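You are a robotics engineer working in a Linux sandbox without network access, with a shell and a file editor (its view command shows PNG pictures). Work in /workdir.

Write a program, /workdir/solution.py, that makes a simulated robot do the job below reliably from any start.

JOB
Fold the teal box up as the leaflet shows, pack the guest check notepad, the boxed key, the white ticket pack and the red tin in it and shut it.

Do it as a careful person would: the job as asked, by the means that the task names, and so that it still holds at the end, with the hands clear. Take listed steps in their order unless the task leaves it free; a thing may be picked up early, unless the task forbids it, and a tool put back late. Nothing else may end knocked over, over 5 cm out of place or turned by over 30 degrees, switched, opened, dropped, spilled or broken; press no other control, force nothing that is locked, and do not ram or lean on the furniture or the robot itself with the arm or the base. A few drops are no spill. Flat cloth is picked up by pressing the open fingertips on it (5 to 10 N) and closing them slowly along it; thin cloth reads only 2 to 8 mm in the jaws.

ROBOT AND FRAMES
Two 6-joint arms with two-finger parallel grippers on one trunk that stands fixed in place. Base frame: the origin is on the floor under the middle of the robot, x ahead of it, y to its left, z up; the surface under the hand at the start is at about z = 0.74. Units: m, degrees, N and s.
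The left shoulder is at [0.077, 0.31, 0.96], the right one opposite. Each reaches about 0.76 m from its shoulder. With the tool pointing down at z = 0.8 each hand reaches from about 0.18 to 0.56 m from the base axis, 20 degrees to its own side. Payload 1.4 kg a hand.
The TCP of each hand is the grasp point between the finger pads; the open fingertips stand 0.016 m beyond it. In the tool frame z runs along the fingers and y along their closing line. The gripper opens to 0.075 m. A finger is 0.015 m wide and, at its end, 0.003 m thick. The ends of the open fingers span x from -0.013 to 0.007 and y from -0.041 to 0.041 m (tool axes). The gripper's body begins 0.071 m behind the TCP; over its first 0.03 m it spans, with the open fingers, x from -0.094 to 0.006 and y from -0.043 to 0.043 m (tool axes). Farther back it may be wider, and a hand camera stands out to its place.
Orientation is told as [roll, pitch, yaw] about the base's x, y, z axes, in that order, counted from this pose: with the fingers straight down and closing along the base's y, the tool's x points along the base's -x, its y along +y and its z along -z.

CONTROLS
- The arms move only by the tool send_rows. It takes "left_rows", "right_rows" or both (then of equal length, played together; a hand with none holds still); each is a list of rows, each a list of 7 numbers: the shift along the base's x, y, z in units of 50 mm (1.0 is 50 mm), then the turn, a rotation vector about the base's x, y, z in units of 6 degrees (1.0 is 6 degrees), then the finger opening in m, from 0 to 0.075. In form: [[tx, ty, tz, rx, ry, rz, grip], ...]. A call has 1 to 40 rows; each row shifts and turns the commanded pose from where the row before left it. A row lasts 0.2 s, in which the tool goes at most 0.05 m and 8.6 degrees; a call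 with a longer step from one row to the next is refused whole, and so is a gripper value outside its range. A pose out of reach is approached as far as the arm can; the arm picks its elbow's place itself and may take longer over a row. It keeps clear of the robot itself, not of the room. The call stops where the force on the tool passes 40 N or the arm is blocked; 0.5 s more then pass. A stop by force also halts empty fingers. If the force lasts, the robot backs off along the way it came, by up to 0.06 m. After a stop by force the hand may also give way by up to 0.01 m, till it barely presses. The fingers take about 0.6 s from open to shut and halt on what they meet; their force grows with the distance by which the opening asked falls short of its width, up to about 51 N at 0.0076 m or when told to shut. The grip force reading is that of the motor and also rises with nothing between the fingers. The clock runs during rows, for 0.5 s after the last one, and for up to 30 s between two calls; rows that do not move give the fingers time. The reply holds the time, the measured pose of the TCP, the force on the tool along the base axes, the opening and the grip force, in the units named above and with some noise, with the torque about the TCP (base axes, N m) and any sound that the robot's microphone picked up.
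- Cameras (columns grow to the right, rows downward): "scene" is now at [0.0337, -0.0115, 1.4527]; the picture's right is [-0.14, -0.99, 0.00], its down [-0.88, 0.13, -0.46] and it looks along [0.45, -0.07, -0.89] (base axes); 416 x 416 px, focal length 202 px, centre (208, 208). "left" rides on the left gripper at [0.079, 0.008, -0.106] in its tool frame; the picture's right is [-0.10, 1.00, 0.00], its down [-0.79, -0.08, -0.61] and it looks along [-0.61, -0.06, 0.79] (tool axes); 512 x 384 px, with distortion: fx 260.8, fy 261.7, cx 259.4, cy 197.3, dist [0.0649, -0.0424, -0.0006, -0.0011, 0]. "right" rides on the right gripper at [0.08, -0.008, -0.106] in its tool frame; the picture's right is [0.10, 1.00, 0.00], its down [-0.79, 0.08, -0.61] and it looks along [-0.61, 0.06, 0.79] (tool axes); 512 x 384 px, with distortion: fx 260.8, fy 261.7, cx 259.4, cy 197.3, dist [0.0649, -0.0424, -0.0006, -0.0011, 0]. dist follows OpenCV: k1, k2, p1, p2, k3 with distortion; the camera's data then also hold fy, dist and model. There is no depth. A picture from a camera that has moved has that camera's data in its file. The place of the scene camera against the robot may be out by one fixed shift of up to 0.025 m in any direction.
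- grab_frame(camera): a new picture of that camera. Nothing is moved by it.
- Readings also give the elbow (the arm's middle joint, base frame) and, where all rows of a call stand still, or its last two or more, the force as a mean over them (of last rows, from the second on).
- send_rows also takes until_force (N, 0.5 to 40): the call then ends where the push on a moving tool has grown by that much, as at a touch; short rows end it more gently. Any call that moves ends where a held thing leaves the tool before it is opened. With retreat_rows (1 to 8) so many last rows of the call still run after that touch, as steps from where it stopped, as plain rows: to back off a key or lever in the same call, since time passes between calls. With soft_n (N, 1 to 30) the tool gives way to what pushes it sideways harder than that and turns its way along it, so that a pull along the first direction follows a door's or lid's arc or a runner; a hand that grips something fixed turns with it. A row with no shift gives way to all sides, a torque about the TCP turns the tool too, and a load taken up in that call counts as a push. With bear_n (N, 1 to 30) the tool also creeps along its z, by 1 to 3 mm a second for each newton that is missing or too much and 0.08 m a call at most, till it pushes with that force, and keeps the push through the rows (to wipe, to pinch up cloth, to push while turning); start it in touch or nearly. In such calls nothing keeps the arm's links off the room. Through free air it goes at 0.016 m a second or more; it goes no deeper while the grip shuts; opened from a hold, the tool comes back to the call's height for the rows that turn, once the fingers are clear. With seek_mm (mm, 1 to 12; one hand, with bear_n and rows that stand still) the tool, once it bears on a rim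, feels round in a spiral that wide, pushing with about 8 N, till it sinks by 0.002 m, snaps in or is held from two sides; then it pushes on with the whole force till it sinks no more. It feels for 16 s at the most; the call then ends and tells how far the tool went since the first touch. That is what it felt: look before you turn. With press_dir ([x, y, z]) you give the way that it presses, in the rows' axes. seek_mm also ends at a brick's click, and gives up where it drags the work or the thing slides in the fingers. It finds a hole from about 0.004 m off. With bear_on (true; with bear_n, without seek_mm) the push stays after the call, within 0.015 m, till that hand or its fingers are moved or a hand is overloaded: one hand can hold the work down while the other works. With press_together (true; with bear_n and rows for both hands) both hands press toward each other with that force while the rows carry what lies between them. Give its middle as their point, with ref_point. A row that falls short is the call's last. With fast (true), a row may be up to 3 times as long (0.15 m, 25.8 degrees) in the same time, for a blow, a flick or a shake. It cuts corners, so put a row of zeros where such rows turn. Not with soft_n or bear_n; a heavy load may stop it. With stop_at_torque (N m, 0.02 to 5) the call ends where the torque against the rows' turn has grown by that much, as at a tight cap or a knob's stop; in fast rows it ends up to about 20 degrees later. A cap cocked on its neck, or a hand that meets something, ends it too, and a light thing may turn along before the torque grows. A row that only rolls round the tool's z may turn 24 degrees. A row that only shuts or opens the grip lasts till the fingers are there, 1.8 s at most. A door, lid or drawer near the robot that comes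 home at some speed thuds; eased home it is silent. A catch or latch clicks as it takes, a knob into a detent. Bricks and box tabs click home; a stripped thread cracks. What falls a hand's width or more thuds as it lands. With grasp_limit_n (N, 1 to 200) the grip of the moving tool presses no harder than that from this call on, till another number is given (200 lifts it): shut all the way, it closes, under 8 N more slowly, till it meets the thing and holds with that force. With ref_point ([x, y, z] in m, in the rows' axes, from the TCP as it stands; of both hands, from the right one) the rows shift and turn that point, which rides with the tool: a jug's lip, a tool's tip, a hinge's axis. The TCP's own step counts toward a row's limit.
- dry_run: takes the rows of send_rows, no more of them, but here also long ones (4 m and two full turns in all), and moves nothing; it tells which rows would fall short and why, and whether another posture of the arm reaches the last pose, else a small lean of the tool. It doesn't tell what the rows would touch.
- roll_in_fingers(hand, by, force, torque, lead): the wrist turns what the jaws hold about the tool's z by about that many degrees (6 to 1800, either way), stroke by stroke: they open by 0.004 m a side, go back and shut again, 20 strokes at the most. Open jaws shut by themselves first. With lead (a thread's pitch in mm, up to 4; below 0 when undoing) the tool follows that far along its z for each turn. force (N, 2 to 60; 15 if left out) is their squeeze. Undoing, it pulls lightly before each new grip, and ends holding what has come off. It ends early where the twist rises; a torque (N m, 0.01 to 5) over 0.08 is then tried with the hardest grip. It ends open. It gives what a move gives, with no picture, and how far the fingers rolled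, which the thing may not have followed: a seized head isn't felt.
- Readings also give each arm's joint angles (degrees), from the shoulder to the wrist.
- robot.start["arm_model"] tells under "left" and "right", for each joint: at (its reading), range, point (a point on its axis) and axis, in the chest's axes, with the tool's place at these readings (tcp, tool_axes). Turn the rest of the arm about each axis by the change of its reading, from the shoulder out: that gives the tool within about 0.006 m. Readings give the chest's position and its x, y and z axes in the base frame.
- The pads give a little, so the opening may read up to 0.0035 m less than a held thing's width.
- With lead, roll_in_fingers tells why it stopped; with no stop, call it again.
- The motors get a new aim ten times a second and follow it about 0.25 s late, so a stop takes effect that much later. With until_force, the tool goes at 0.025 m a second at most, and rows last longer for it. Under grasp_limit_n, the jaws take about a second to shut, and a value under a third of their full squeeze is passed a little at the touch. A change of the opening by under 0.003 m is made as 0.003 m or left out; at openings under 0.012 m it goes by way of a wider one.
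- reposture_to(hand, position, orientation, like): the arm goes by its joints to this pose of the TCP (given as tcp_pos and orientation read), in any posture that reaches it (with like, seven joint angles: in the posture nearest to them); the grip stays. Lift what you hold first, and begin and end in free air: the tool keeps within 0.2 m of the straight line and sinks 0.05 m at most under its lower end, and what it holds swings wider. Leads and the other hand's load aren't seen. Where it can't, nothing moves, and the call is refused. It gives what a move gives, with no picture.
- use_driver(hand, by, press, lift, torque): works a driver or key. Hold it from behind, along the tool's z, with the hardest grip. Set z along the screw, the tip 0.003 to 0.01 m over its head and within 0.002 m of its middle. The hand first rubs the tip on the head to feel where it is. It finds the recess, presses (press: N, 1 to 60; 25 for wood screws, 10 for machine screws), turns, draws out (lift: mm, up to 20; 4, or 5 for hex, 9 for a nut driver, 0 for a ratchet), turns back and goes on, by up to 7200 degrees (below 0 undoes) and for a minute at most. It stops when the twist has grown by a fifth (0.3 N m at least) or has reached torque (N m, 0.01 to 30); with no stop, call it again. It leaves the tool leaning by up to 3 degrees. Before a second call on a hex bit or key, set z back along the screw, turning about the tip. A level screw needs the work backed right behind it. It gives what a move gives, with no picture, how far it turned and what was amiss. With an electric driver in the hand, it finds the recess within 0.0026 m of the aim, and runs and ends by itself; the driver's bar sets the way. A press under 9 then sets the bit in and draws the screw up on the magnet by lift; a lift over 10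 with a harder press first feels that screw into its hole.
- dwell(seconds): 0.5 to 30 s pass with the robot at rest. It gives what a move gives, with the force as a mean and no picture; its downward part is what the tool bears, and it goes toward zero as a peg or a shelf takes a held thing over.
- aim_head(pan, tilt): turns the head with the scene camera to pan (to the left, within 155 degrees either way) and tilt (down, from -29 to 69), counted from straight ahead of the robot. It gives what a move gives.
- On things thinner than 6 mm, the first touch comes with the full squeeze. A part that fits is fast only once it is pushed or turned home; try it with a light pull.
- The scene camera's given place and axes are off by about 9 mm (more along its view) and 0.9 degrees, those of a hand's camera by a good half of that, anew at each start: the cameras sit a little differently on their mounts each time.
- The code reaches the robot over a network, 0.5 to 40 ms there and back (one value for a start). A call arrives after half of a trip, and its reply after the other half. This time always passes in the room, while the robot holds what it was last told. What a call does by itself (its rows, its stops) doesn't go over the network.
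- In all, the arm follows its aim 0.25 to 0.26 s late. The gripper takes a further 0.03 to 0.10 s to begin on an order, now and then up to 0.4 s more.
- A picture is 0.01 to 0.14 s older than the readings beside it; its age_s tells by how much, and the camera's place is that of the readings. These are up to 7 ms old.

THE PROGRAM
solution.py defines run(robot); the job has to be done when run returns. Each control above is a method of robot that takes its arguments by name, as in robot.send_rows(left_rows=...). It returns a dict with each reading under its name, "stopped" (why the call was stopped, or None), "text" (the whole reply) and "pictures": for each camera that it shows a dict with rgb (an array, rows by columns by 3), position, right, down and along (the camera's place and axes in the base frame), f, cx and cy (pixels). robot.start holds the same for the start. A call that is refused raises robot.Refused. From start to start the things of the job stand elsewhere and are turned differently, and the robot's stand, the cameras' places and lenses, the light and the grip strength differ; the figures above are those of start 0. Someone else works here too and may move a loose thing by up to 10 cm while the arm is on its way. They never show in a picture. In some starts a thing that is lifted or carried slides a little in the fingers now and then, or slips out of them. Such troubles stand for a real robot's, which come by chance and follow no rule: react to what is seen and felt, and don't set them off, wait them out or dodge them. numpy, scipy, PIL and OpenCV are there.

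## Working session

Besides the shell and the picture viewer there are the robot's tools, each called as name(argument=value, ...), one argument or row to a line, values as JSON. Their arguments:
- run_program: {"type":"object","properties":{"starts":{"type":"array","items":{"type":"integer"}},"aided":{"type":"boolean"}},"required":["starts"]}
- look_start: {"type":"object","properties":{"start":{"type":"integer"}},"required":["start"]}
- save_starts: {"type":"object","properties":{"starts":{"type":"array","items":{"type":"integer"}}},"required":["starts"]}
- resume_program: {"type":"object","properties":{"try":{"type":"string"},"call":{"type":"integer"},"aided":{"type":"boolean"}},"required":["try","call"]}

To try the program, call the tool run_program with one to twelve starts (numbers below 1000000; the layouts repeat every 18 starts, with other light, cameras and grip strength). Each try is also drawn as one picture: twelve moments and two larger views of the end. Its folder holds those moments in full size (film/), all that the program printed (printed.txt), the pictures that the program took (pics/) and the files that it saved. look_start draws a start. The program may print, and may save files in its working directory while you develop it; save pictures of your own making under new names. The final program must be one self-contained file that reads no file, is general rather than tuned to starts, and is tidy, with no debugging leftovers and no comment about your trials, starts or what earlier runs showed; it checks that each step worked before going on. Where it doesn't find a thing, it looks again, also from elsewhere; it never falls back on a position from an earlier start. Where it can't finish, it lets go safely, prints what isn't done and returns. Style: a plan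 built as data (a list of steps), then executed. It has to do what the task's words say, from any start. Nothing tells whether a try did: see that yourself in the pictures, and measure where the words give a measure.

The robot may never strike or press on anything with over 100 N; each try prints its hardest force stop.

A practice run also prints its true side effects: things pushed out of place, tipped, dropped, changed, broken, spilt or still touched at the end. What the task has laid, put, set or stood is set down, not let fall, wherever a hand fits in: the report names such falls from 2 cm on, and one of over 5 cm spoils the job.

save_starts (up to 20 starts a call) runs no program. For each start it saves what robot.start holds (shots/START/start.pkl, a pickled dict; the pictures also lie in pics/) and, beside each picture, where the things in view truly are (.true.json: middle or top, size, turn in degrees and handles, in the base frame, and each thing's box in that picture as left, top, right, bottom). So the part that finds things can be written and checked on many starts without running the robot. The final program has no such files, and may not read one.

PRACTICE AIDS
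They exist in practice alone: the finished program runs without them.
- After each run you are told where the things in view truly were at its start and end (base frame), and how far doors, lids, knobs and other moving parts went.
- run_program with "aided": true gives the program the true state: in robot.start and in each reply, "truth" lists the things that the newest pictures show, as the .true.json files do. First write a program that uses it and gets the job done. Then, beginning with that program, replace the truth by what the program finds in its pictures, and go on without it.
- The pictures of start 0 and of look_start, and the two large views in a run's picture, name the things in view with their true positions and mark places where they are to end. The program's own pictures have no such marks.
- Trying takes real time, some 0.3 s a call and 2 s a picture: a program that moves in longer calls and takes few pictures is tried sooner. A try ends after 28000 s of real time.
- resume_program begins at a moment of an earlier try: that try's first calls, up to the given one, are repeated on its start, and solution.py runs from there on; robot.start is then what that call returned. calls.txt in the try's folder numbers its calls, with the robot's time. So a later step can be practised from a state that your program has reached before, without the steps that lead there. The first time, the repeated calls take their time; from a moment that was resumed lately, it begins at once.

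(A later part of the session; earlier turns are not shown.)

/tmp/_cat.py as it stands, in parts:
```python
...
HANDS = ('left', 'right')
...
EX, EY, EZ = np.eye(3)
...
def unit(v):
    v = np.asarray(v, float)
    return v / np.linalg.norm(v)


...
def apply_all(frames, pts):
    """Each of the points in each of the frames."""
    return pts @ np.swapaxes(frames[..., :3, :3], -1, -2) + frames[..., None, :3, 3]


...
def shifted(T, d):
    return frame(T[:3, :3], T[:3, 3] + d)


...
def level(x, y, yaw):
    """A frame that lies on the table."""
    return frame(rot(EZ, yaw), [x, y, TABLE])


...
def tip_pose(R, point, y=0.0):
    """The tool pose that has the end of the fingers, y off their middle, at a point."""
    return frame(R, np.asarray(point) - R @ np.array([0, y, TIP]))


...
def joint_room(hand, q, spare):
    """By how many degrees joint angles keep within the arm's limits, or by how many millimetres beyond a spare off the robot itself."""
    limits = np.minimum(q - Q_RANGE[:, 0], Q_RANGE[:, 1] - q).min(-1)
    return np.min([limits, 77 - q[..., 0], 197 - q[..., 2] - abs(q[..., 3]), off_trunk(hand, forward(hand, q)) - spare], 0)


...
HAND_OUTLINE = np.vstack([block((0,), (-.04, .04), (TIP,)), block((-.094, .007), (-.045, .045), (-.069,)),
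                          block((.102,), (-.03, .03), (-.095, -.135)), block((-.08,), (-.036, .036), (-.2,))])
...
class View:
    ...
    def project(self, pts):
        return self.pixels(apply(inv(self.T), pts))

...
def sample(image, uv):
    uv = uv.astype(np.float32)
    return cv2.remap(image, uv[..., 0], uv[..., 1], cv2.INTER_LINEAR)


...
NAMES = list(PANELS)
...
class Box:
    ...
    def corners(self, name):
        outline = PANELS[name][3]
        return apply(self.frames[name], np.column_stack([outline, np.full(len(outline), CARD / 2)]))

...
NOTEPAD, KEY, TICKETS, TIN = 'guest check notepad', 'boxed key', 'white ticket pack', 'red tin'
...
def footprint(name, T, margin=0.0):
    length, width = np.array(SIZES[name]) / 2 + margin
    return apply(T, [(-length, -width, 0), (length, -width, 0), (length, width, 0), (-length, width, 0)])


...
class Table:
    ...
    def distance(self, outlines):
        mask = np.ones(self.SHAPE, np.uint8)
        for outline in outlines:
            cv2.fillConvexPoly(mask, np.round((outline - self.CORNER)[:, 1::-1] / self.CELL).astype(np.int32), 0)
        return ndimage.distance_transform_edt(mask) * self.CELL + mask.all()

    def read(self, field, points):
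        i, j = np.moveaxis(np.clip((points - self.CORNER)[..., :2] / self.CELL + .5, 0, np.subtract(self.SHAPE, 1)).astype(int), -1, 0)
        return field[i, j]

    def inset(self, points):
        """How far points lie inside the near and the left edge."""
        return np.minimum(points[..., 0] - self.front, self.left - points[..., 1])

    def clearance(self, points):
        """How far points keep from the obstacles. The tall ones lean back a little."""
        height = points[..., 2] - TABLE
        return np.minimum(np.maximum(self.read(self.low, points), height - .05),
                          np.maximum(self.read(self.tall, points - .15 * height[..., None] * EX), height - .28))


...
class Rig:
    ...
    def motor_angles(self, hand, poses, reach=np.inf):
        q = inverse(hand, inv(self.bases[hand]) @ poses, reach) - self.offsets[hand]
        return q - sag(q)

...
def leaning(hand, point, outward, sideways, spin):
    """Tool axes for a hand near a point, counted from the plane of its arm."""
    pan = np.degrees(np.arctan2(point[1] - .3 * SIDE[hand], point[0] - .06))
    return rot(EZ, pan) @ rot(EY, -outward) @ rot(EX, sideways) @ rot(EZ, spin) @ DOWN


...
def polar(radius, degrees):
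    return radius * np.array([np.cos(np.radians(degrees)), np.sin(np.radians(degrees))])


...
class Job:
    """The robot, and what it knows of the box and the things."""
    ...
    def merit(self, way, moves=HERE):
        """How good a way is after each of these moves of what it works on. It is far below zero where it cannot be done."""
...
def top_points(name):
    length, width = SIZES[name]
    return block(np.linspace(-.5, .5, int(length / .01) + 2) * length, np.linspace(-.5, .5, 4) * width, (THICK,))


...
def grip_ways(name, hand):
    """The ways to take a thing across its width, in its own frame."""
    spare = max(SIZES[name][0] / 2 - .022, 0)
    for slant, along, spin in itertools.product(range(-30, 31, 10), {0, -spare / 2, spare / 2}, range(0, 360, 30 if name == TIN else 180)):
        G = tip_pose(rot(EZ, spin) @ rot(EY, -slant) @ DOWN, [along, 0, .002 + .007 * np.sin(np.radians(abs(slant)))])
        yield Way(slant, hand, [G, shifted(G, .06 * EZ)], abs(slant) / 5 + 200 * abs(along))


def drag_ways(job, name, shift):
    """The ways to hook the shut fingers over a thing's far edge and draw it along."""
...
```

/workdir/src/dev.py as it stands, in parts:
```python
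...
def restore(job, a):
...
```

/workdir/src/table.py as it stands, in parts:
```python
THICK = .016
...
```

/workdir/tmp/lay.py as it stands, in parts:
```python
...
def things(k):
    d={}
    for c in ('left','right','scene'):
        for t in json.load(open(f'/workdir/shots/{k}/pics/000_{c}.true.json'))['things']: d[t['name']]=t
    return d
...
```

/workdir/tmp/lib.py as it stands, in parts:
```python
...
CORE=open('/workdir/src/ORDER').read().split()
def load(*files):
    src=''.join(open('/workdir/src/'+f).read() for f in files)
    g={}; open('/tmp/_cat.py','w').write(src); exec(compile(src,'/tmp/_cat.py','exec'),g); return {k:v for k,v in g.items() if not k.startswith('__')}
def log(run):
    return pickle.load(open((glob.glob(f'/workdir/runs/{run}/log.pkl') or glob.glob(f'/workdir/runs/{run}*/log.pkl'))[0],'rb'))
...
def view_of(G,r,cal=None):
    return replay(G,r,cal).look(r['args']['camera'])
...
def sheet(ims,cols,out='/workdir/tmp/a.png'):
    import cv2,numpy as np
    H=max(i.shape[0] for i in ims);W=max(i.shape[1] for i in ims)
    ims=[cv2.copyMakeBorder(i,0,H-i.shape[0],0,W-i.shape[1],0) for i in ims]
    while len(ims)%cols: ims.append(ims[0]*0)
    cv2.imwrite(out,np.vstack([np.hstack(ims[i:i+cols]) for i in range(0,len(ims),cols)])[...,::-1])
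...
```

```bash
cd /workdir && grep -n "FAILED\|choose the red\|carry red\|spot" runs/097_start1042/dev.txt | cut -c1-220 | tail -30; cat src/body.py; cat tmp/lib.py
```

```text
5:#39   spot white ticket pack scene (0.553,0.192,70) 1.50 
6:#40   spot red tin scene (0.667,0.079,-8) 0.98 
7:#42   spot red tin scene (0.664,0.088,-8) 1.12 
190:#551   spot guest check notepad scene (0.462,0.156,64) 1.49 
192:#553   spot guest check notepad right (0.457,0.162,60) 1.43 
194:#566   spot guest check notepad right (0.388,-0.306,98) 0.34 (0.365,-0.341,12) 1.53 
197:#569   spot boxed key scene (0.328,0.160,108) 1.41 
199:#571   spot boxed key right (0.325,0.172,108) 1.03 
202:#584   spot boxed key right (0.337,-0.444,48) 0.20 (0.370,-0.406,10) 1.01 
205:#587   spot white ticket pack scene (0.553,0.192,70) 1.50 
207:#589   spot white ticket pack left (0.549,0.192,70) 1.07 
208:#599   spot white ticket pack left (0.304,0.043,30) 1.50 
210:#602   spot white ticket pack right (0.304,0.046,32) 1.35 
212:#615   spot white ticket pack right (0.476,-0.319,14) 0.32 (0.372,-0.408,10) 1.15 
215:#618   spot red tin scene (0.666,0.077,-8) 1.34 
216:#618  choose the red tin None
217:#618 FAILED no hand gets at the red tin
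220:#621   spot red tin scene (0.667,0.079,-8) 1.33 
221:#621  choose the red tin left  cost 23.0 room 15 merit -20.9
222:#623   spot red tin left (0.652,0.070,-8) 1.15 
223:#632   spot red tin scene (0.670,0.170,-8) 1.42 
225:#633  choose the red tin left  cost -5.6 room 29 merit 17.6
226:#635   spot red tin left (0.669,0.164,-8) 1.67 
227:#644   spot red tin scene (0.503,0.133,-8) 1.42 
229:#645  carry red tin left 0 cost 0.0 room 99 merit 39.0 (0.503,0.133,-8) -> (0.290,0.115,-90)
230:#647   spot red tin left (0.506,0.127,-8) 1.68 
231:#657   spot red tin left (0.279,0.122,-8) 1.55 
232:#657  carry red tin right 0 cost 0.0 room 99 merit 12.0 (0.279,0.122,-8) -> (0.363,-0.346,12)
233:#660   spot red tin right (0.284,0.122,-8) 1.60 
235:#673   spot red tin right (0.475,-0.485,-8) 0.21 (0.360,-0.352,-8) 1.34 


OPEN, TIP = 0.075, 0.016
FINGER_PARTS = 8
STIFFNESS = np.array([80, 80, 80, 10, 10, 10.0])


def tip_pose(R, point, y=0.0):
    """The tool pose that has the end of the fingers, y off their middle, at a point."""
    return frame(R, np.asarray(point) - R @ np.array([0, y, TIP]))


def block(xs, ys, zs):
    return np.array([[x, y, z] for x in xs for y in ys for z in zs])


def loaded(hand, T, force, spot=(0, 0, TIP)):
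    """The pose to ask for so that the soft arm, standing at T, presses there with a spot of its hand."""
    q = inverse(hand, T)
    nudged = apply_all(forward(hand, q + np.vstack([np.zeros(6), .01 * np.eye(6)])), np.array([spot]))[:, 0]
    give = np.degrees((nudged[1:] - nudged[0]) @ force / np.radians(.01) / STIFFNESS)
    depth = np.linalg.norm((nudged[1:] - nudged[0]).T @ give / .01)
    return forward(hand, q + give / max(1, abs(give).max() / 11, depth / .08)) @ inv(forward(hand, q)) @ T


BEAM = block((-.1, .175), (-.45, .45), (.79, .887))
HAND_EXTREMES = np.vstack([[.084, 0, -.122], block((-.005,), (-.043, .043), (-.016,)),
                           block((-.086, 0), (-.055, .055), (-.06,)), block((-.041,), (-.018, .018), (-.171,))])


def off_trunk(hand, T):
    """By how many millimetres the hand keeps off the beam that carries the arms, and off its own shoulder."""
    x, y, z = np.moveaxis(apply_all(T, HAND_EXTREMES), -1, 0)
    return 1000 * np.minimum(np.maximum(x - .182, z - .887), np.maximum(np.hypot(x - .06, y - .3 * SIDE[hand]) - .088, z - 1.03)).min(-1)


def joint_room(hand, q, spare):
    """By how many degrees joint angles keep within the arm's limits, or by how many millimetres beyond a spare off the robot itself."""
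    limits = np.minimum(q - Q_RANGE[:, 0], Q_RANGE[:, 1] - q).min(-1)
    return np.min([limits, 77 - q[..., 0], 197 - q[..., 2] - abs(q[..., 3]), off_trunk(hand, forward(hand, q)) - spare], 0)


def hand_parts(gap):
    """Corners of the convex parts of a hand, in its tool frame."""
    slices = [(.016, -.005, .003), (0, -.016, .0045), (-.025, -.041, .012), (-.05, -.062, .026), (-.069, -.062, .026)]
    fingers = [np.vstack([block((x, .007), (s * gap / 2, s * (gap / 2 + thick)), (z,)) for z, x, thick in pair])
               for s in (-1, 1) for pair in zip(slices, slices[1:])]
    return fingers + [block((-.094, .007), (-.045, .045), (-.069, -.10)), block((-.08, -.008), (-.036, .036), (-.10, -.2)),
                      block((-.01, .075), (-.012, .012), (-.11, -.135)), block((.062, .102), (-.03, .03), (-.095, -.135))]


def arm_parts(hand, q, gap):
    """Corners of the convex parts of a whole arm, in the base frame."""
    links, (points, _) = link_frames(hand, q), joint_lines(hand)
    shoulder, elbow, wrist, _, hub = (apply(links[j], points[j]) for j in (1, 2, 3, 4, 5))
    motor = apply(links[3], points[4] + [.07, 0, 0])
    ball = np.vstack([np.eye(3), -np.eye(3), block((-.6, .6), (-.6, .6), (-.6, .6))])
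    rods = [np.vstack([a + ball * r, b + ball * r])
            for a, b, r in ((shoulder, elbow, .055), (elbow, wrist, .06), (wrist, hub, .05), (hub, motor, .045))]
    return [apply(forward(hand, q), part) for part in hand_parts(gap)] + rods


HAND_OUTLINE = np.vstack([block((0,), (-.04, .04), (TIP,)), block((-.094, .007), (-.045, .045), (-.069,)),
                          block((.102,), (-.03, .03), (-.095, -.135)), block((-.08,), (-.036, .036), (-.2,))])


@functools.lru_cache(None)
def hand_faces(gap):
    return [ConvexHull(part).equations for part in hand_parts(gap)]


def hand_clearance(T, gap, points):
    """About how far the hand keeps from a cloud of points, up to three centimetres."""
    P = apply(inv(T), points)
    P = P[np.linalg.norm(P - [0, 0, -.09], axis=1) < .17]
    return min((P @ E[:, :3].T + E[:, 3]).max(1).min(initial=.03) for E in hand_faces(round(gap, 3)))


def clear_of(points, poses, gap):
    """By how many millimetres the hand keeps off the points, and its body off the table, in all these poses."""
    return 1000 * min(min(hand_clearance(T, gap, points), apply(T, HAND_OUTLINE[2:])[:, 2].min() - TABLE - .012) for T in poses)


def arms_apart(left_poses, right_poses):
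    """For each pose of the left hand, by about how many millimetres that arm keeps off the right one in all its poses."""
    points = np.array([np.vstack(arm_parts('left', q, 0)) for q in inverse('left', np.array(left_poses))])
    faces = [ConvexHull(part).equations for q in inverse('right', np.array(right_poses)) for part in arm_parts('right', q, 0)[FINGER_PARTS:]]
    return 1000 * np.min([(points @ E[:, :3].T + E[:, 3]).max(2).min(1) for E in faces], 0)
import sys,pickle,glob,os
CORE=open('/workdir/src/ORDER').read().split()
def load(*files):
    src=''.join(open('/workdir/src/'+f).read() for f in files)
    g={}; open('/tmp/_cat.py','w').write(src); exec(compile(src,'/tmp/_cat.py','exec'),g); return {k:v for k,v in g.items() if not k.startswith('__')}
def log(run):
    return pickle.load(open((glob.glob(f'/workdir/runs/{run}/log.pkl') or glob.glob(f'/workdir/runs/{run}*/log.pkl'))[0],'rb'))
def replay(G,r,cal=None):
    """a Rig standing at a log record"""
    class R:
        start=r;Refused=KeyError
        def grab_frame(s,camera): return r
    rig=G['Rig'](R());c=cal or r
    rig.offsets=dict(c['offsets']);rig.bases=dict(c.get('bases',rig.bases));rig.mounts=dict(c['mounts'])
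    return rig
def view_of(G,r,cal=None):
    return replay(G,r,cal).look(r['args']['camera'])
TN = {'front': 'front wall', 'top': 'wall top', 'inner': 'inner wall', 'back': 'back wall', 'lid': 'lid', 'flap': 'lid flap'}
for _n, _w in (('-', 'left'), ('+', 'right')):
    TN.update({'side' + _n: _w + ' side', 'wing' + _n: _w + ' lid wing', 'front ear' + _n: _w + ' front ear', 'back ear' + _n: _w + ' back ear'})
def tbox(G,r):
    T=r['true'];b=T['teal box']
    return G['Box'](G['frame'](G['rot'](G['EZ'],b['yaw']),[*b['centre'][:2],.74]),{n:T.get('teal box '+t,{}).get('now',0.) for n,t in TN.items()})
def draw(G,v,box,sc=1.0,label=''):
    import cv2,numpy as np
    im=cv2.resize(v.rgb,None,fx=sc,fy=sc,interpolation=cv2.INTER_CUBIC)
    k,P,uv,out=G['rim_in_view'](v,box)
    if len(k):
        o,f=G['rim_offsets'](v,k,uv,out,3)
        for p,a,b in zip(uv,o,f): cv2.circle(im,tuple(int(x) for x in((p+.5)*sc-.5)*4),int(4*max(sc*.7,1)),(255,255,0) if b and abs(a)<1.2 else (255,0,0),-1,shift=2)
    cv2.putText(im,label,(3,14),0,.5,(255,0,255),2)
    return im
def sheet(ims,cols,out='/workdir/tmp/a.png'):
    import cv2,numpy as np
    H=max(i.shape[0] for i in ims);W=max(i.shape[1] for i in ims)
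    ims=[cv2.copyMakeBorder(i,0,H-i.shape[0],0,W-i.shape[1],0) for i in ims]
    while len(ims)%cols: ims.append(ims[0]*0)
    cv2.imwrite(out,np.vstack([np.hstack(ims[i:i+cols]) for i in range(0,len(ims),cols)])[...,::-1])
def job_at(G,run,n):
    """Job and Rig as they stood after call n of a run"""
    r=log(run)[n-1]; a=r['after']; rig=replay(G,r,a); rig.aim=a['aim']; job=G['Job'](rig)
    vars(job).update({k:G['Box'](*v[1:]) if isinstance(v,tuple) and len(v)==3 and isinstance(v[0],str) else v for k,v in a['job'].items()})
    return job
```

```bash
cd /workdir && cat > tmp/t5.py <<'E'
import sys,re,time; sys.path.insert(0,'tmp')
from lib import *
import numpy as np
G=load(*CORE); globals().update(G)
np.set_printoptions(precision=3,suppress=True,linewidth=200)
L=log('097_start1042'); a=L[617]['after']
print(a.keys())
E
python3 tmp/t5.py; sed -n 1,174p src/dev.py | grep -n "RESUME" ; sed -n '/^def restore/,/^$/p' src/dev.py; tail -50 src/dev.py
```

```text
dict_keys(['bases', 'offsets', 'mounts', 'aim', 'grip', 'true', 'box', 'doubts', 'mats', 'things', 'brought', 'table', 'head', 'step', 'shift'])
158:    if RESUME:
160:        r = pickle.loads(zlib.decompress(base64.b64decode(RESUME)))
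def restore(job, a):
    rig = job.rig
    rig.offsets, rig.mounts, rig.aim, rig.grip, rig.head = a['offsets'], a['mounts'], dict(a['aim']), dict(a['grip']), a['head']
    rig.bases = a.get('bases', rig.bases)
    job.box, job.doubts, job.mats, job.things = a['box'] and Box(*a['box']), a['doubts'], a['mats'], dict(a['things'])
    job.brought = set(a.get('brought', [n for n in job.things if n not in job.loose_things()]))
    if a['table']:
        rig.table = Table.__new__(Table)
        vars(rig.table).update(a['table'])
        rig.table.cells = grid(frame(None, Table.CORNER), *(np.arange(n) * Table.CELL for n in Table.SHAPE))
    TRUE.update(a['true'])
    STATE.update(step=a['step'], shift=a['shift'])

        say(' ', kind, *a)


def trace(job, s, tag, look=False):
    rig = job.rig
    g = rig.gap('right')
    tips = np.r_[s.tip(rig, -g / 2), s.tip(rig, g / 2)] * 1000
    F = s.K[:3, :3].T @ rig.force('right')
    text = f"   {s.name} {tag} {tips.round().astype(int)} lean {s.lean(rig):.1f} gap {g * 1000:.1f} {rig.reply['right_grip_force']} F {F.round().astype(int)} {rig.torque('right') @ s.K[:3, 1]:.2f} "
    if look and LOOKING and TRUE:
        rig.call('grab_frame', camera='right')
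        t = true_box()
        text += ' '.join(f'{n}:{a:.0f}' for n, a in t.angles.items() if abs(a - job.box.angles[n]) > 4) + ' ' + where(t.T if STATE['shift'] is None else STATE['shift'] @ t.T)
    if tag != 'prying':
        say(text)


def steps(job, first=None, last=None):
    for k in range(STATE['step'] if first is None else first, len(PLAN) if last is None else last + 1):
        what, step, arguments = PLAN[k]
        STATE['step'] = k
        say(f'STEP {k} {what}', f"t={job.rig.reply['clock']:.0f}")
        carry_out(job, step, arguments)
    print('done', len(LOG))


def main(job):
    steps(job)


def run(robot):
    global JOB
    job = JOB = Job(robot)
    if RESUME:
        import zlib
        r = pickle.loads(zlib.decompress(base64.b64decode(RESUME)))
        restore(job, r)
        LOG.extend({'control': 'none', 'text': ''} for _ in range(r['n']))
    try:
        main(job)
    except Failed as e:
        print('STOPPED in step', STATE['step'], e)
        say('STOPPED', e)
    except Exception:
        print(traceback.format_exc(limit=-3))
        say(traceback.format_exc())
    finally:
        snapshot()
        say('END', f"t={job.rig.reply['clock']:.0f}", job.rig.reply.get('stops so far'))
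        pickle.dump(LOG, open('log.pkl', 'wb'))
```

```bash
cd /workdir && cat > tmp/t5.py <<'E'
import sys,re,time; sys.path.insert(0,'tmp')
from lib import *
import numpy as np
G=load(*CORE,'dev.py'); globals().update(G)
np.set_printoptions(precision=3,suppress=True,linewidth=200)
def at(run,n):
    L=log(run); r=L[n-1]
    class R:
        start=r; Refused=KeyError
    job=Job(R()); 
    a=dict(r['after'])
    if not a['table']:
        a['table']=next(x['after']['table'] for x in L[n::-1] if x.get('after',{}).get('table'))
    restore(job,a); return job
if __name__=='__main__':
  for n in (618,621):
    job=at('097_start1042',n); name=TIN
    job.things[name]=level(*((.666,.077) if n==618 else (.667,.079)),-8)
    table, start = job.rig.table, job.things[name]
    box = table.distance([job.box.corners(n) for n in NAMES])
    taken = np.minimum(box, table.distance([footprint(n, T) for n, T in job.things.items() if n != name]))
    goals = np.array([shifted(start, [*polar(far, bearing), 0]) for far in (.04, .07, .11, .15) for bearing in range(0, 360, 15)])
    swept = np.array([apply_all(start + share * (goals - start), top_points(name)) for share in np.linspace(0, 1, 6)])
    room = np.min([table.read(taken, swept), table.clearance(swept), table.inset(swept) - .01], 0).min(2)
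    worths = np.max([job.merit(way, goals) for hand in HANDS for way in grip_ways(name, hand)], 0) + 300 * np.minimum(room[-1], .025)
    worths += 100 * np.minimum(table.read(box, swept[-1]).min(1), .06) - 20 * np.linalg.norm((goals - start)[:, :2, 3], axis=1)
    free = np.flatnonzero((room.min(0) >= np.minimum(room[0], .012)) & (room[-1] > .012))
    t=time.time()
    for i,k in enumerate(free[np.argsort(-worths[free])]):
        ways=list(drag_ways(job, name, (goals[k] - start)[:3, 3]))
        if ways or i<3: print(i,(goals[k]-start)[:2,3],round(worths[k],1),len(ways),max([round(job.merit(w)[0],1) for w in ways],default=None))
    print(time.time()-t)
E
python3 tmp/t5.py 2>&1 | tail -60; grep -h "red tin" runs/097_start1042/*.txt | grep -v "spot\|carry\|choose" | head
```

```text
0 [-0.13   0.075] 22.4 0 None
1 [-0.145  0.039] 22.3 0 None
2 [-0.15  0.  ] 21.2 0 None
0.8627321720123291
0 [-0.145  0.039] 22.3 0 None
1 [-0.13   0.075] 22.1 0 None
2 [-0.15  0.  ] 21.1 0 None
20 [0.   0.11] 2.8 2 -0.4
22 [0.   0.07] -114.2 2 -0.4
23 [0.   0.04] -115.7 2 -0.4
24 [0.018 0.068] -119.6 4 2.9
25 [0.01  0.039] -120.5 4 2.9
26 [0.028 0.106] -126.1 4 2.9
0.9085907936096191
#615 STEP 16 pack the red tin t=1074
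#618 FAILED no hand gets at the red tin
618 Trying again: no hand gets at the red tin.
```

```bash
cd /workdir && cat src/e_drag.py src/e_push.py; grep -n "SIZES\s*=\|THICK\s*=" -A2 src/*.py | head; grep -n "def leaning" -A10 src/*.py; grep -il "choose the red tin\|choose the white\|choose the boxed\|choose the guest" runs/0[89]*/dev.txt | head -40
```

```text
def main(job):
    rig = job.rig
    name = TIN

    def tell(tag):
        rig.call('grab_frame', camera='left')
        t = true_thing(name)
        say(tag, 'tip', apply(rig.pose('left'), TIP * EZ), 'aim', apply(rig.target('left'), TIP * EZ), 'F', rig.force('left'), 'true', t[:3, 3])

    tell('start')
    shift = np.array([-.05, .03, 0])
    for beyond, lean, spin, force in ((.006, 49, 90, 5), (-.008, 49, 90, 5), (-.008, 49, 90, 9), (-.012, 49, 0, 5), (-.012, 55, 90, 5)):
        start = true_thing(name)
        point = start[:3, 3] - unit(shift) * (.02 + beyond) + (THICK - .004 * (beyond > 0)) * EZ
        Ts = [tip_pose(leaning('left', point, lean, 0, s), point) for s in (spin, -spin)]
        T = max(Ts, key=lambda T: rig.room('left', T) - .01 * np.linalg.norm(turn_between(T, rig.pose('left'))))
        say('TRY', beyond, lean, spin, force, rig.room('left', T))
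        if rig.room('left', T) < 0:
            continue
        rig.travel({'left': shifted(T, .04 * EZ)}, height=TABLE + .06, grip={'left': 0})
        lower(job, 'left', T, .002)
        tell('low')
        rig.move({'left': [loaded('left', T, -force * EZ)]}, step=.012, rest=2)
        tell('pressed')
        for share in (.3, .6):
            rig.move({'left': [loaded('left', shifted(T, share * shift), 2 * unit(shift) - force * EZ)]}, step=.012, rest=2)
            tell(f'drag {share}')
        rig.move({'left': [shifted(rig.pose('left'), z * EZ) for z in (.005, .05)]})
        shift = shift * (1, -1, 1) * 0 + np.array([-.05, .03, 0])


def main(job):
    rig = job.rig
    def tell(tag):
        rig.call('grab_frame', camera='scene'); rig.call('grab_frame', camera='right')
        t = true_box()
        print(tag, where(t.T), ' '.join(f'{n}:{a:.1f}' for n, a in t.angles.items() if a), rig.force('right').round())
    tell('start')
    s, scoop = job.choose(shut_ways(job.box), 'the lid')
    job.observe('right')
    print({n: round(a) for n, a in job.measured.items()})
    s.anchor(job.box)
    path = push_path(s, job.box, scoop)
    for k, T in enumerate(path):
        job.right([T], step=.015, rest=1)
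        if k > 6:
            tell(k)
src/table.py:3:THICK = .016
src/table.py-4-NOTEPAD, KEY, TICKETS, TIN = 'guest check notepad', 'boxed key', 'white ticket pack', 'red tin'
src/table.py:5:SIZES = {NOTEPAD: (.108, .054), KEY: (.146, .038), TICKETS: (.064, .032), TIN: (.04, .04)}
src/table.py-6-
src/table.py-7-# Colours as (brightness, red, blue) against the table's mat, on a log scale: the least and the most of each.
src/calib.py:9:def leaning(hand, point, outward, sideways, spin):
src/calib.py-10-    """Tool axes for a hand near a point, counted from the plane of its arm."""
src/calib.py-11-    pan = np.degrees(np.arctan2(point[1] - .3 * SIDE[hand], point[0] - .06))
src/calib.py-12-    return rot(EZ, pan) @ rot(EY, -outward) @ rot(EX, sideways) @ rot(EZ, spin) @ DOWN
src/calib.py-13-
src/calib.py-14-
src/calib.py-15-def survey_pose(rig, hand, box, lean, lens):
src/calib.py-16-    """A pose with that lean from which the hand's camera sees much of the box's outline, widely spread."""
src/calib.py-17-    rim = apply(box.T, RIM_POINT[~RIM_CREASE])
src/calib.py-18-    mount = inv(lens.tool) @ lens.told
src/calib.py-19-    options = []
runs/080_start27/dev.txt
runs/082_start1001/dev.txt
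runs/082_start1006/dev.txt
runs/086_start1006/dev.txt
runs/086_start1010/dev.txt
runs/086_start1013/dev.txt
runs/086_start1015/dev.txt
runs/086_start1016/dev.txt
runs/086_start1017/dev.txt
runs/089_start1019/dev.txt
runs/089_start1024/dev.txt
runs/089_start1026/dev.txt
runs/092_start1028/dev.txt
runs/092_start1031/dev.txt
runs/092_start1032/dev.txt
runs/092_start1033/dev.txt
runs/092_start1034/dev.txt
runs/092_start1035/dev.txt
runs/092_start1037/dev.txt
runs/094_start1046/dev.txt
runs/094_start1053/dev.txt
runs/095_start1046/dev.txt
runs/097_start1042/dev.txt
runs/097_start1044/dev.txt
runs/097_start1060/dev.txt
runs/097_start1064/dev.txt
runs/097_start1071/dev.txt
```

```bash
cd /workdir && for f in $(grep -l " TRY " runs/*/dev.txt); do echo $f; grep -A5 " TRY " $f | cut -c1-200; done | head -80; for f in runs/0[89]*/dev.txt; do grep -H "choose the \(red tin\|white\|boxed\|guest\)" $f | cut -c6-120; done
```

```text
runs/076_start52/dev.txt
#614 TRY 0.006 49 90 5 20.0042724609375
#618 low tip [0.69  0.07  0.752] aim [0.692 0.065 0.75 ] F [-1.2 -0.3  1.8] true [0.671 0.077 0.74 ]
#620 pressed tip [0.69  0.071 0.749] aim [0.66  0.077 0.699] F [-1.8 -0.3  5.2] true [0.671 0.077 0.741]
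#622 drag 0.3 tip [0.676 0.079 0.749] aim [0.635 0.091 0.69 ] F [ 2.1 -1.   6.6] true [0.658 0.084 0.74 ]
#624 drag 0.6 tip [0.663 0.087 0.749] aim [0.62  0.099 0.692] F [ 2.4 -0.8  6.4] true [0.644 0.093 0.74 ]
#625 TRY -0.008 49 90 5 30.938012320769516
#629 low tip [0.651 0.095 0.754] aim [0.654 0.087 0.754] F [-0.7  0.3 -0.1] true [0.641 0.097 0.74 ]
#631 pressed tip [0.65  0.095 0.751] aim [0.622 0.099 0.707] F [-1.5  0.2  5.9] true [0.641 0.097 0.74 ]
#633 drag 0.3 tip [0.637 0.102 0.75 ] aim [0.597 0.112 0.698] F [ 2.1 -0.9  5.5] true [0.641 0.097 0.74 ]
#635 drag 0.6 tip [0.609 0.117 0.735] aim [0.582 0.121 0.7  ] F [-3.8  1.1  7.1] true [0.641 0.096 0.74 ]
#636 TRY -0.008 49 90 9 30.966326369298855
#640 low tip [0.646 0.097 0.754] aim [0.651 0.09  0.754] F [-1.3  0.2  1.3] true [0.642 0.096 0.74 ]
#642 pressed tip [0.646 0.098 0.75 ] aim [0.607 0.106 0.692] F [-0.9  0.5  8.1] true [0.642 0.096 0.74 ]
#644 drag 0.3 tip [0.634 0.105 0.75 ] aim [0.59  0.116 0.694] F [1.3 0.3 5.7] true [0.642 0.096 0.74 ]
#646 drag 0.6 tip [0.608 0.119 0.735] aim [0.574 0.125 0.694] F [-0.5 -0.1  6. ] true [0.642 0.096 0.74 ]
#647 TRY -0.012 49 0 5 17.364501953125
#651 low tip [0.649 0.098 0.758] aim [0.649 0.092 0.754] F [-1.2  0.8  2.1] true [0.642 0.096 0.74 ]
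#653 pressed tip [0.649 0.099 0.756] aim [0.616 0.103 0.713] F [-0.9  0.   5.2] true [0.642 0.096 0.74 ]
#655 drag 0.3 tip [0.634 0.11  0.755] aim [0.59  0.12  0.704] F [ 1.1 -0.6  8.1] true [0.642 0.096 0.74 ]
#657 drag 0.6 tip [0.612 0.121 0.74 ] aim [0.575 0.128 0.706] F [ 2.6 -1.7  3.1] true [0.641 0.097 0.74 ]
#658 TRY -0.012 55 90 5 31.535770405952164
#662 low tip [0.644 0.101 0.754] aim [0.648 0.093 0.754] F [-0.8  0.6  2. ] true [0.641 0.097 0.74 ]
#664 pressed tip [0.643 0.1   0.751] aim [0.616 0.104 0.705] F [ 0.9 -0.5  5. ] true [0.641 0.097 0.74 ]
#666 drag 0.3 tip [0.628 0.111 0.75 ] aim [0.593 0.121 0.696] F [ 1.6 -0.4  3.9] true [0.639 0.098 0.74 ]
#668 drag 0.6 tip [0.605 0.122 0.735] aim [0.578 0.13  0.698] F [ 2.3 -1.2  2.8] true [0.636 0.099 0.74 ]
#669 END t=1073 None
080_start27/dev.txt:#748  choose the white ticket pack right  cost -3.1 room 17 merit 11.1
080_start27/dev.txt:#758  choose the white ticket pack left  cost -2.6 room 17 merit 12.6
080_start27/dev.txt:#769  choose the white ticket pack left  cost -5.1 room 17 merit 13.4
082_start1001/dev.txt:#554  choose the white ticket pack left  cost -6.4 room 28 merit 18.4
082_start1006/dev.txt:#648  choose the red tin left  cost -5.1 room 17 merit 17.1
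086_start1006/dev.txt:#620  choose the red tin left  cost -5.1 room 17 merit 17.1
086_start1010/dev.txt:#641  choose the white ticket pack left  cost -6.4 room 30 merit 18.4
086_start1010/dev.txt:#646  choose the white ticket pack left  cost -6.4 room 30 merit 18.4
086_start1010/dev.txt:#676  choose the red tin left  cost -1.7 room 17 merit 13.5
086_start1010/dev.txt:#686  choose the red tin left  cost -2.8 room 7 merit 7.8
086_start1013/dev.txt:#735  choose the white ticket pack left  cost -5.6 room 29 merit 17.6
086_start1015/dev.txt:#690  choose the white ticket pack left  cost -5.1 room 11 merit 12.2
086_start1015/dev.txt:#695  choose the white ticket pack left  cost -5.1 room 11 merit 12.2
086_start1016/dev.txt:#661  choose the boxed key left  cost -5.6 room 17 merit 17.6
086_start1017/dev.txt:#677  choose the white ticket pack left  cost -3.1 room 17 merit 11.2
086_start1017/dev.txt:#682  choose the white ticket pack left  cost -3.1 room 17 merit 11.2
089_start1019/dev.txt:#644  choose the white ticket pack left  cost -6.4 room 29 merit 17.7
089_start1024/dev.txt:#587  choose the red tin left  cost -5.1 room 17 merit 15.1
089_start1026/dev.txt:#616  choose the white ticket pack left  cost -5.6 room 24 merit 17.6
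092_start1028/dev.txt:#578  choose the white ticket pack left  cost -6.4 room 30 merit 18.4
092_start1028/dev.txt:#625  choose the red tin left  cost -1.8 room 17 merit 13.7
092_start1028/dev.txt:#636  choose the red tin left  cost -2.0 room 14 merit 14.0
092_start1028/dev.txt:#648  choose the red tin left  cost -2.2 room 15 merit 12.2
092_start1028/dev.txt:#653  choose the red tin left  cost -2.2 room 15 merit 12.2
092_start1031/dev.txt:#668  choose the white ticket pack left  cost -5.6 room 29 merit 17.6
092_start1032/dev.txt:#673  choose the white ticket pack left  cost -5.6 room 29 merit 17.6
092_start1033/dev.txt:#809  choose the white ticket pack left  cost -5.1 room 10 merit 10.5
092_start1033/dev.txt:#820  choose the white ticket pack left  cost -5.1 room 10 merit 9.7
092_start1033/dev.txt:#825  choose the white ticket pack left  cost -5.1 room 10 merit 10.3
092_start1034/dev.txt:#563  choose the boxed key left  cost -5.6 room 17 merit 17.6
092_start1035/dev.txt:#643  choose the white ticket pack left  cost -3.1 room 12 merit 12.4
092_start1035/dev.txt:#655  choose the white ticket pack left  cost -4.8 room 13 merit 13.5
092_start1035/dev.txt:#660  choose the white ticket pack right  cost -4.7 room 10 merit 13.6
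092_start1037/dev.txt:#557  choose the white ticket pack left  cost -6.4 room 26 merit 18.1
094_start1046/dev.txt:#612  choose the white ticket pack left  cost -6.4 room 28 merit 18.4
094_start1046/dev.txt:#655  choose the red tin left  cost -1.6 room 16 merit 13.6
094_start1046/dev.txt:#666  choose the red tin left  cost -2.2 room 17 merit 14.2
094_start1046/dev.txt:#671  choose the red tin left  cost -2.4 room 17 merit 14.4
094_start1053/dev.txt:#616  choose the white ticket pack left  cost -3.1 room 17 merit 11.4
094_start1053/dev.txt:#621  choose the white ticket pack left  cost -3.1 room 17 merit 11.9
095_start1046/dev.txt:#616  choose the white ticket pack left  cost -6.4 room 28 merit 18.4
095_start1046/dev.txt:#646  choose the red tin left  cost -1.6 room 12 merit 13.6
095_start1046/dev.txt:#657  choose the red tin left  cost -2.2 room 17 merit 12.2
097_start1042/dev.txt:#618  choose the red tin None
097_start1042/dev.txt:#621  choose the red tin left  cost 23.0 room 15 merit -20.9
097_start1042/dev.txt:#633  choose the red tin left  cost -5.6 room 29 merit 17.6
097_start1044/dev.txt:#752  choose the white ticket pack left  cost -6.4 room 30 merit 17.6
097_start1060/dev.txt:#595  choose the red tin left  cost 11.1 room 15 merit -4.9
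097_start1064/dev.txt:#676  choose the white ticket pack left  cost -6.4 room 30 merit 18.4
097_start1064/dev.txt:#708  choose the red tin left  cost -1.9 room 17 merit 13.5
097_start1064/dev.txt:#713  choose the red tin left  cost -1.8 room 17 merit 13.6
097_start1071/dev.txt:#732  choose the white ticket pack left  cost -3.1 room 17 merit 12.6
097_start1071/dev.txt:#743  choose the white ticket pack right  cost -4.9 room 17 merit 15.1
097_start1071/dev.txt:#748  choose the white ticket pack right  cost -4.9 room 17 merit 15.1
097_start1071/dev.txt:#758  choose the white ticket pack left  cost -5.1 room 17 merit 16.3
```

```bash
cd /workdir && cat > tmp/t6.py <<'E'
import sys; sys.path.insert(0,'tmp')
from t5 import *
import cv2
ims=[]
for run,n in (('097_start1042',618),('097_start1060',595),('089_start1024',587)):
    job=at(run,n); name=TIN; start=job.things[name]; print(run,start[:3,3])
    shift=np.array([-.13,.075,0]); half=.02
    for beyond,lean,spin in itertools.product((.014,.007,.002),(42,49,55),(90,-90)):
        hand='left'
        point = start[:3, 3] - unit(shift) * (half + beyond) + (THICK - .6 * beyond) * EZ
        T = tip_pose(leaning(hand, point, lean, 0, spin), point)
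        poses = np.array([T, shifted(T, .04 * EZ), shifted(T, shift + beyond * unit(shift))])
        if spin==90: print(beyond,lean,spin,joint_room(hand, job.rig.motor_angles(hand, poses), 0),1000*job.rig.table.clearance(apply_all(poses, HAND_OUTLINE)).min(-1),job.rig.table.inset(point))
    print(vars(job.rig.table).keys())
E
python3 tmp/t6.py; cat src/table.py
```

```text
097_start1042 [0.666 0.077 0.74 ]
0.014 42 90 [31.583 31.583 35.891] [ -5.     -5.    102.703] 0.1744905634186456
0.014 49 90 [31.265 31.265 35.272] [ -5.     -5.    107.361] 0.1744905634186456
0.014 55 90 [30.93  30.93  24.124] [ -5.     -5.    109.237] 0.1744905634186456
0.007 42 90 [31.627 31.627 35.797] [ -5.     -5.    102.703] 0.17099250624421858
0.007 49 90 [31.307 31.307 35.185] [ -5.      0.    107.361] 0.17099250624421858
0.007 55 90 [30.968 30.968 24.49 ] [ -5.      0.    109.237] 0.17099250624421858
0.002 42 90 [31.66  31.66  35.729] [ -5.      0.    102.703] 0.16849389397677067
0.002 49 90 [31.337 31.337 35.123] [ -5.      2.071 107.361] 0.16849389397677067
0.002 55 90 [30.996 30.996 24.768] [ -2.434   5.    109.237] 0.16849389397677067
dict_keys(['cells', 'bare', 'front', 'left', 'clutter', 'low', 'tall'])
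097_start1060 [0.667 0.077 0.74 ]
0.014 42 90 [30.709 30.69  35.733] [ -5.     -5.    102.355] 0.1744905634186456
0.014 49 90 [31.102 31.102 35.111] [ -5.     -5.    109.127] 0.1744905634186456
0.014 55 90 [30.765 30.765 24.836] [ -5.      0.    111.619] 0.1744905634186456
0.007 42 90 [31.466 31.466 35.639] [ -5.      0.    102.355] 0.17099250624421858
0.007 49 90 [31.144 31.144 35.024] [ -5.      0.    109.127] 0.17099250624421858
0.007 55 90 [30.804 30.804 25.2  ] [ -5.      5.    111.619] 0.17099250624421858
0.002 42 90 [31.499 31.499 35.571] [ -5.      5.    102.355] 0.16849389397677067
0.002 49 90 [31.174 31.174 34.962] [ -5.      5.    109.127] 0.16849389397677067
0.002 55 90 [30.832 30.832 25.477] [ -2.434  10.    111.619] 0.16849389397677067
dict_keys(['cells', 'bare', 'front', 'left', 'clutter', 'low', 'tall'])
089_start1024 [0.669 0.077 0.74 ]
0.014 42 90 [29.709 29.597 35.419] [  0.      5.    102.703] 0.1744905634186456
0.014 49 90 [30.88  30.88  34.816] [ 10.     10.    109.237] 0.1744905634186456
0.014 55 90 [30.56  30.56  25.464] [ 10.     10.    109.237] 0.1744905634186456
0.007 42 90 [31.226 31.226 35.325] [  5.     10.    102.703] 0.17099250624421858
0.007 49 90 [30.92  30.92  34.729] [ 15.     15.    109.237] 0.17099250624421858
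0.007 55 90 [30.597 30.597 25.837] [ 15.     15.616 109.237] 0.17099250624421858
0.002 42 90 [31.257 31.257 35.257] [ 10.     15.    102.703] 0.16849389397677067
0.002 49 90 [30.949 30.949 34.666] [ 15.     15.616 109.237] 0.16849389397677067
0.002 55 90 [30.623 30.623 26.121] [ 20.     21.926 109.237] 0.16849389397677067
dict_keys(['cells', 'bare', 'front', 'left', 'clutter', 'low', 'tall'])


THICK = .016
NOTEPAD, KEY, TICKETS, TIN = 'guest check notepad', 'boxed key', 'white ticket pack', 'red tin'
SIZES = {NOTEPAD: (.108, .054), KEY: (.146, .038), TICKETS: (.064, .032), TIN: (.04, .04)}

# Colours as (brightness, red, blue) against the table's mat, on a log scale: the least and the most of each.
TONE_STEP = (.15, .035, .04)
LOOKS = {NOTEPAD: [((-.5, -.24, .16), (.7, -.07, .32)), ((.3, -.2, .1), (.7, -.03, .3))],
         KEY: [((-1.2, .08, -.12), (-.25, .2, .05)), ((-1.0, .1, -.4), (-.1, .22, -.1))],
         TICKETS: [((.05, .05, .01), (.7, .17, .11)), ((-.2, .12, .01), (.4, .28, .1))],
         TIN: [((-.9, .33, -.7), (.1, .95, .02))],
         'mat': [((-1.1, -.03, -.03), (.08, .025, .03))],
         'card': [((-1.5, -1.3, -.1), (.5, -.35, .2))],
         'wood': [((0, .14, -.4), (.6, .26, -.1))],
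         'grey': [((-.3, -.03, .09), (.5, .04, .16)), ((-2.5, -.05, -.05), (-1.2, .05, .15))]}

# Colours that a thing takes on in a glare, though they are not its alone.
GLARES = {NOTEPAD: [((0, -.12, .04), (.7, .08, .2))], TICKETS: [((.12, -.02, 0), (.7, .1, .16))],
          KEY: [((-1.3, .03, -.5), (0, .32, .06))], TIN: [((-.4, .17, -.7), (.5, .4, -.14))]}


def tones(rgb, mat):
    c = np.log((rgb + 8) / (mat + 8))
    return np.stack([c.mean(-1), c[..., 0] - c[..., 1], c[..., 2] - c[..., 1]], -1)


def unlike(tone, looks):
    """How far colours lie outside those of a kind of thing."""
    return np.min([np.linalg.norm((tone - np.clip(tone, *ends)) / TONE_STEP, axis=-1) for ends in looks], 0)


def sheen(brightness, cell):
    """How much brighter than the mat the surroundings of each cell are."""
    every = int(.012 / cell)
    return cv2.resize(np.maximum(ndimage.median_filter(brightness[::every, ::every], 13), 0), brightness.shape[::-1])


def mat_colour(views, box):
    """The commonest colour round the far part of the flat box."""
    P = grid(box.T, np.arange(-.22, .22, .008), np.arange(-.25, .38, .008)).reshape(-1, 3)
    depth = np.max([depth_inside(PANELS[n][3], apply(inv(box.T), P)[:, :2]) for n in NAMES], 0)
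    P = P[None, (depth < -.015) & (depth > -.06) & (P[:, 0] > box.T[0, 3] - .04)]
    colours = np.vstack([sample(v.smooth, uv)[(sample(v.free, uv) > 0) & (sample(v.teal, uv) < .15)] for v in views for uv in [v.project(P)]])
    tone = tones(colours, 0) / (.3, .04, .04)
    alike = np.linalg.norm(tone[::10, None] - tone, axis=2) < 1
    return np.median(colours[alike[alike.sum(1).argmax()]], 0)


def footprint(name, T, margin=0.0):
    length, width = np.array(SIZES[name]) / 2 + margin
    return apply(T, [(-length, -width, 0), (length, -width, 0), (length, width, 0), (-length, width, 0)])


def match_thing(view, mat, box, name, middle, span, cell, yaws, doubt):
    """The places, at the height of the middle and within a span of it, that look most like a thing, and how much so.
    The thing's top has to show its colours, and the table or the card has to show round its outline."""
    length, width = SIZES[name]
    sight = view.T[:3, 3] - middle
    foot = sight * (1, 1, 0) * THICK / sight[2]
    reach = int((np.hypot(length, width) / 2 + np.linalg.norm(foot) + .016) / cell)
    steps = np.arange(-int(span / cell) - reach, int(span / cell) + reach + 1) * cell
    P = grid(frame(None, middle + THICK * EZ), steps, steps)
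    uv = view.project(P)
    blur = .002 / cell * (view.camera in HANDS)
    tone, free = tones(ndimage.gaussian_filter(sample(view.smooth, uv), (blur, blur, 0)), mat), sample(view.free, uv)
    tone[..., 0] -= sheen(tone[..., 0] * free, cell)
    far = {kind: unlike(tone, looks) for kind, looks in LOOKS.items()}
    on_box = sample(view.covered([box.corners(n) for n in NAMES], 8), uv)
    ground = np.clip(2 - np.minimum(far['mat'], far['card'] + 2 * (on_box == 0)), 0, 1)
    votes = np.min([far[kind] for kind in LOOKS if kind != name], 0) - 1.5 * far[name]
    votes = np.clip(np.maximum(votes, .8 * np.minimum(far['mat'], 1) - unlike(tone, GLARES[name])), -1, 1) * free
    ground = ground * free - 2 * np.maximum(votes, 0)
    P = P[reach:-reach, reach:-reach] - THICK * EZ
    near = np.arange(-reach, reach + 1) * cell

    def match(yaw):
        x, y, _ = np.moveaxis([abs(grid(inv(frame(rot(EZ, yaw), share * foot)), near, near)) for share in (0, .5, 1)], -1, 0)
        outside = np.hypot(x, y) - width / 2 if name == TIN else np.maximum(x - length / 2, y - width / 2)
        face, ring = np.clip(.5 - outside[0] / cell, 0, 1), np.clip(.5 + (.006 - abs(outside.min(0) - .008)) / cell, 0, 1)
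        return sum(cv2.matchTemplate(image.astype(np.float32), (mask / mask.sum()).astype(np.float32), cv2.TM_CCORR)
                   for image, mask in ((votes, face), (ground * .7, ring)))

    scores = np.array([match(yaw) for yaw in yaws[:1 if name == TIN else None]]) - doubt(P)
    best = scores.max(0)
    tops = np.argwhere(best == ndimage.maximum_filter(best, int(.05 / cell)))
    return [(frame(rot(EZ, yaws[scores[:, i, j].argmax()]), P[i, j]), best[i, j]) for i, j in tops[np.argsort(-best[tuple(tops.T)])[:4]]]


def stands_out(view, mat, name, T):
    """How clearly a thing is set off from what lies round it, on the side where it is least so: from 0 to 1."""
    size, contrasts = np.array([*SIZES[name], 0]) / 2, [1]
    for out in (EX, EY, -EX, -EY):
        edge = size * (out + np.outer(np.linspace(-.5, .5, 9), np.cross(EZ, out)) * (.5 if name == TIN else 1))
        facing = np.dot(apply(inv(T), view.T[:3, 3]) - size * out, out) > 0
        uv = view.project(apply(T, [edge - .007 * out + THICK * EZ, edge + .008 * out + THICK * EZ * (not facing)]))
        free = sample(view.free, uv).all(0)
        if free.sum() > 3:
            inner, outer = np.median(tones(sample(view.smooth, uv), mat)[:, free], 1)
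            contrasts.append(np.linalg.norm((inner - outer) / TONE_STEP))
    return min(contrasts)


def find_thing(view, mat, box, name, middle, span, doubt):
    rough = match_thing(view, mat, box, name, middle, span, .003, range(0, 180, 6), doubt)
    fine = [match_thing(view, mat, box, name, T[:3, 3], .018, .0015, yaw_of(T) + np.arange(-8, 9, 2), doubt)[0]
            for T, score in rough if score > rough[0][1] - .7]
    return max(((T, score - .7 * (1 - stands_out(view, mat, name, T))) for T, score in fine), key=lambda find: find[1])


class Table:
    """The table top as one picture from above shows it: its edges, and what stands on it and has to be kept clear of.
    That is all that is neither mat nor part of the job: low at the front of the table, tall at its back."""
    CELL, CORNER, SHAPE = .005, np.array([0, -.95, TABLE]), (200, 310)

    def __init__(self, view, mat, box, things):
        self.cells = grid(frame(None, self.CORNER), *(np.arange(n) * self.CELL for n in self.SHAPE))
        uv = view.project(self.cells)
        colours = sample(view.smooth, uv)
        tone = tones(colours, mat)
        even = np.linalg.norm([ndimage.gaussian_gradient_magnitude(tone[..., k], .7) / most for k, most in enumerate((.05, .025, .025))], axis=0) < 1
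        plain, shiny = (ndimage.binary_opening(even & mask & (sample(view.free, uv) > 0), np.ones((3, 3))) for mask in
                        (unlike(tone, LOOKS['mat']) < 1, (unlike(tone * (0, 1, 1), LOOKS['mat']) < 1) | (colours.max(-1) > 245)))
        blank = self.distance([box.corners(n) for n in NAMES])
        ours = (blank < .015) | (self.distance([footprint(name, T) for name, T in things.items()]) < .025)
        reached = ndimage.binary_propagation(plain & (blank < .03), mask=plain | (ours & (blank > .015)))
        self.bare = ndimage.binary_propagation(plain & reached, mask=shiny)
        self.front = np.percentile(self.cells[self.bare, 0], .3) - .015
        self.left = np.percentile(self.cells[self.bare, 1], 99.7) + .015
        taken = ndimage.binary_opening(~ndimage.binary_dilation(self.bare) & ~ours & (self.inset(self.cells) > .025), np.ones((5, 5)))
        tall = taken & (self.cells[..., 0] > self.front + .33)
        self.clutter = ndimage.binary_opening(taken, np.ones((18, 18)))
        self.low, self.tall = ((ndimage.distance_transform_edt(~mask) - 1) * self.CELL for mask in (taken, tall))

    def distance(self, outlines):
        mask = np.ones(self.SHAPE, np.uint8)
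        for outline in outlines:
            cv2.fillConvexPoly(mask, np.round((outline - self.CORNER)[:, 1::-1] / self.CELL).astype(np.int32), 0)
        return ndimage.distance_transform_edt(mask) * self.CELL + mask.all()

    def read(self, field, points):
        i, j = np.moveaxis(np.clip((points - self.CORNER)[..., :2] / self.CELL + .5, 0, np.subtract(self.SHAPE, 1)).astype(int), -1, 0)
        return field[i, j]

    def inset(self, points):
        """How far points lie inside the near and the left edge."""
        return np.minimum(points[..., 0] - self.front, self.left - points[..., 1])

    def clearance(self, points):
        """How far points keep from the obstacles. The tall ones lean back a little."""
        height = points[..., 2] - TABLE
        return np.minimum(np.maximum(self.read(self.low, points), height - .05),
                          np.maximum(self.read(self.tall, points - .15 * height[..., None] * EX), height - .28))
```

```bash
cd /workdir && cat > tmp/t6.py <<'E'
import sys; sys.path.insert(0,'tmp')
from t5 import *
import cv2
ims=[]
for run,n in (('097_start1042',618),('089_start1024',587)):
    job=at(run,n); t=job.rig.table
    L=log(run)
    k=[i for i,r in enumerate(L) if r['control']=='grab_frame' and 'find_things' in r['stack']][-1]
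    v=view_of(G,L[k],L[k]['after'])
    top=sample(v.smooth,v.project(t.cells)).astype(np.uint8)
    im=top.copy(); im[t.low<0]=im[t.low<0]//2+np.array([0,120,0],np.uint8); im[t.tall<0]=top[t.tall<0]//2+np.array([120,0,120],np.uint8)
    for x in (top,im): ims.append(cv2.resize(np.ascontiguousarray(x[190:90:-1,260:150:-1]),None,fx=4,fy=4,interpolation=cv2.INTER_NEAREST))
    k=[i for i,r in enumerate(L) if r['control']=='grab_frame' and i>=n and r['args']['camera']=='left'][0]
    ims.append(L[k]['pictures']['left']['rgb'])
sheet(ims,3)
E
python3 tmp/t6.py
```

```text
(no output)
```

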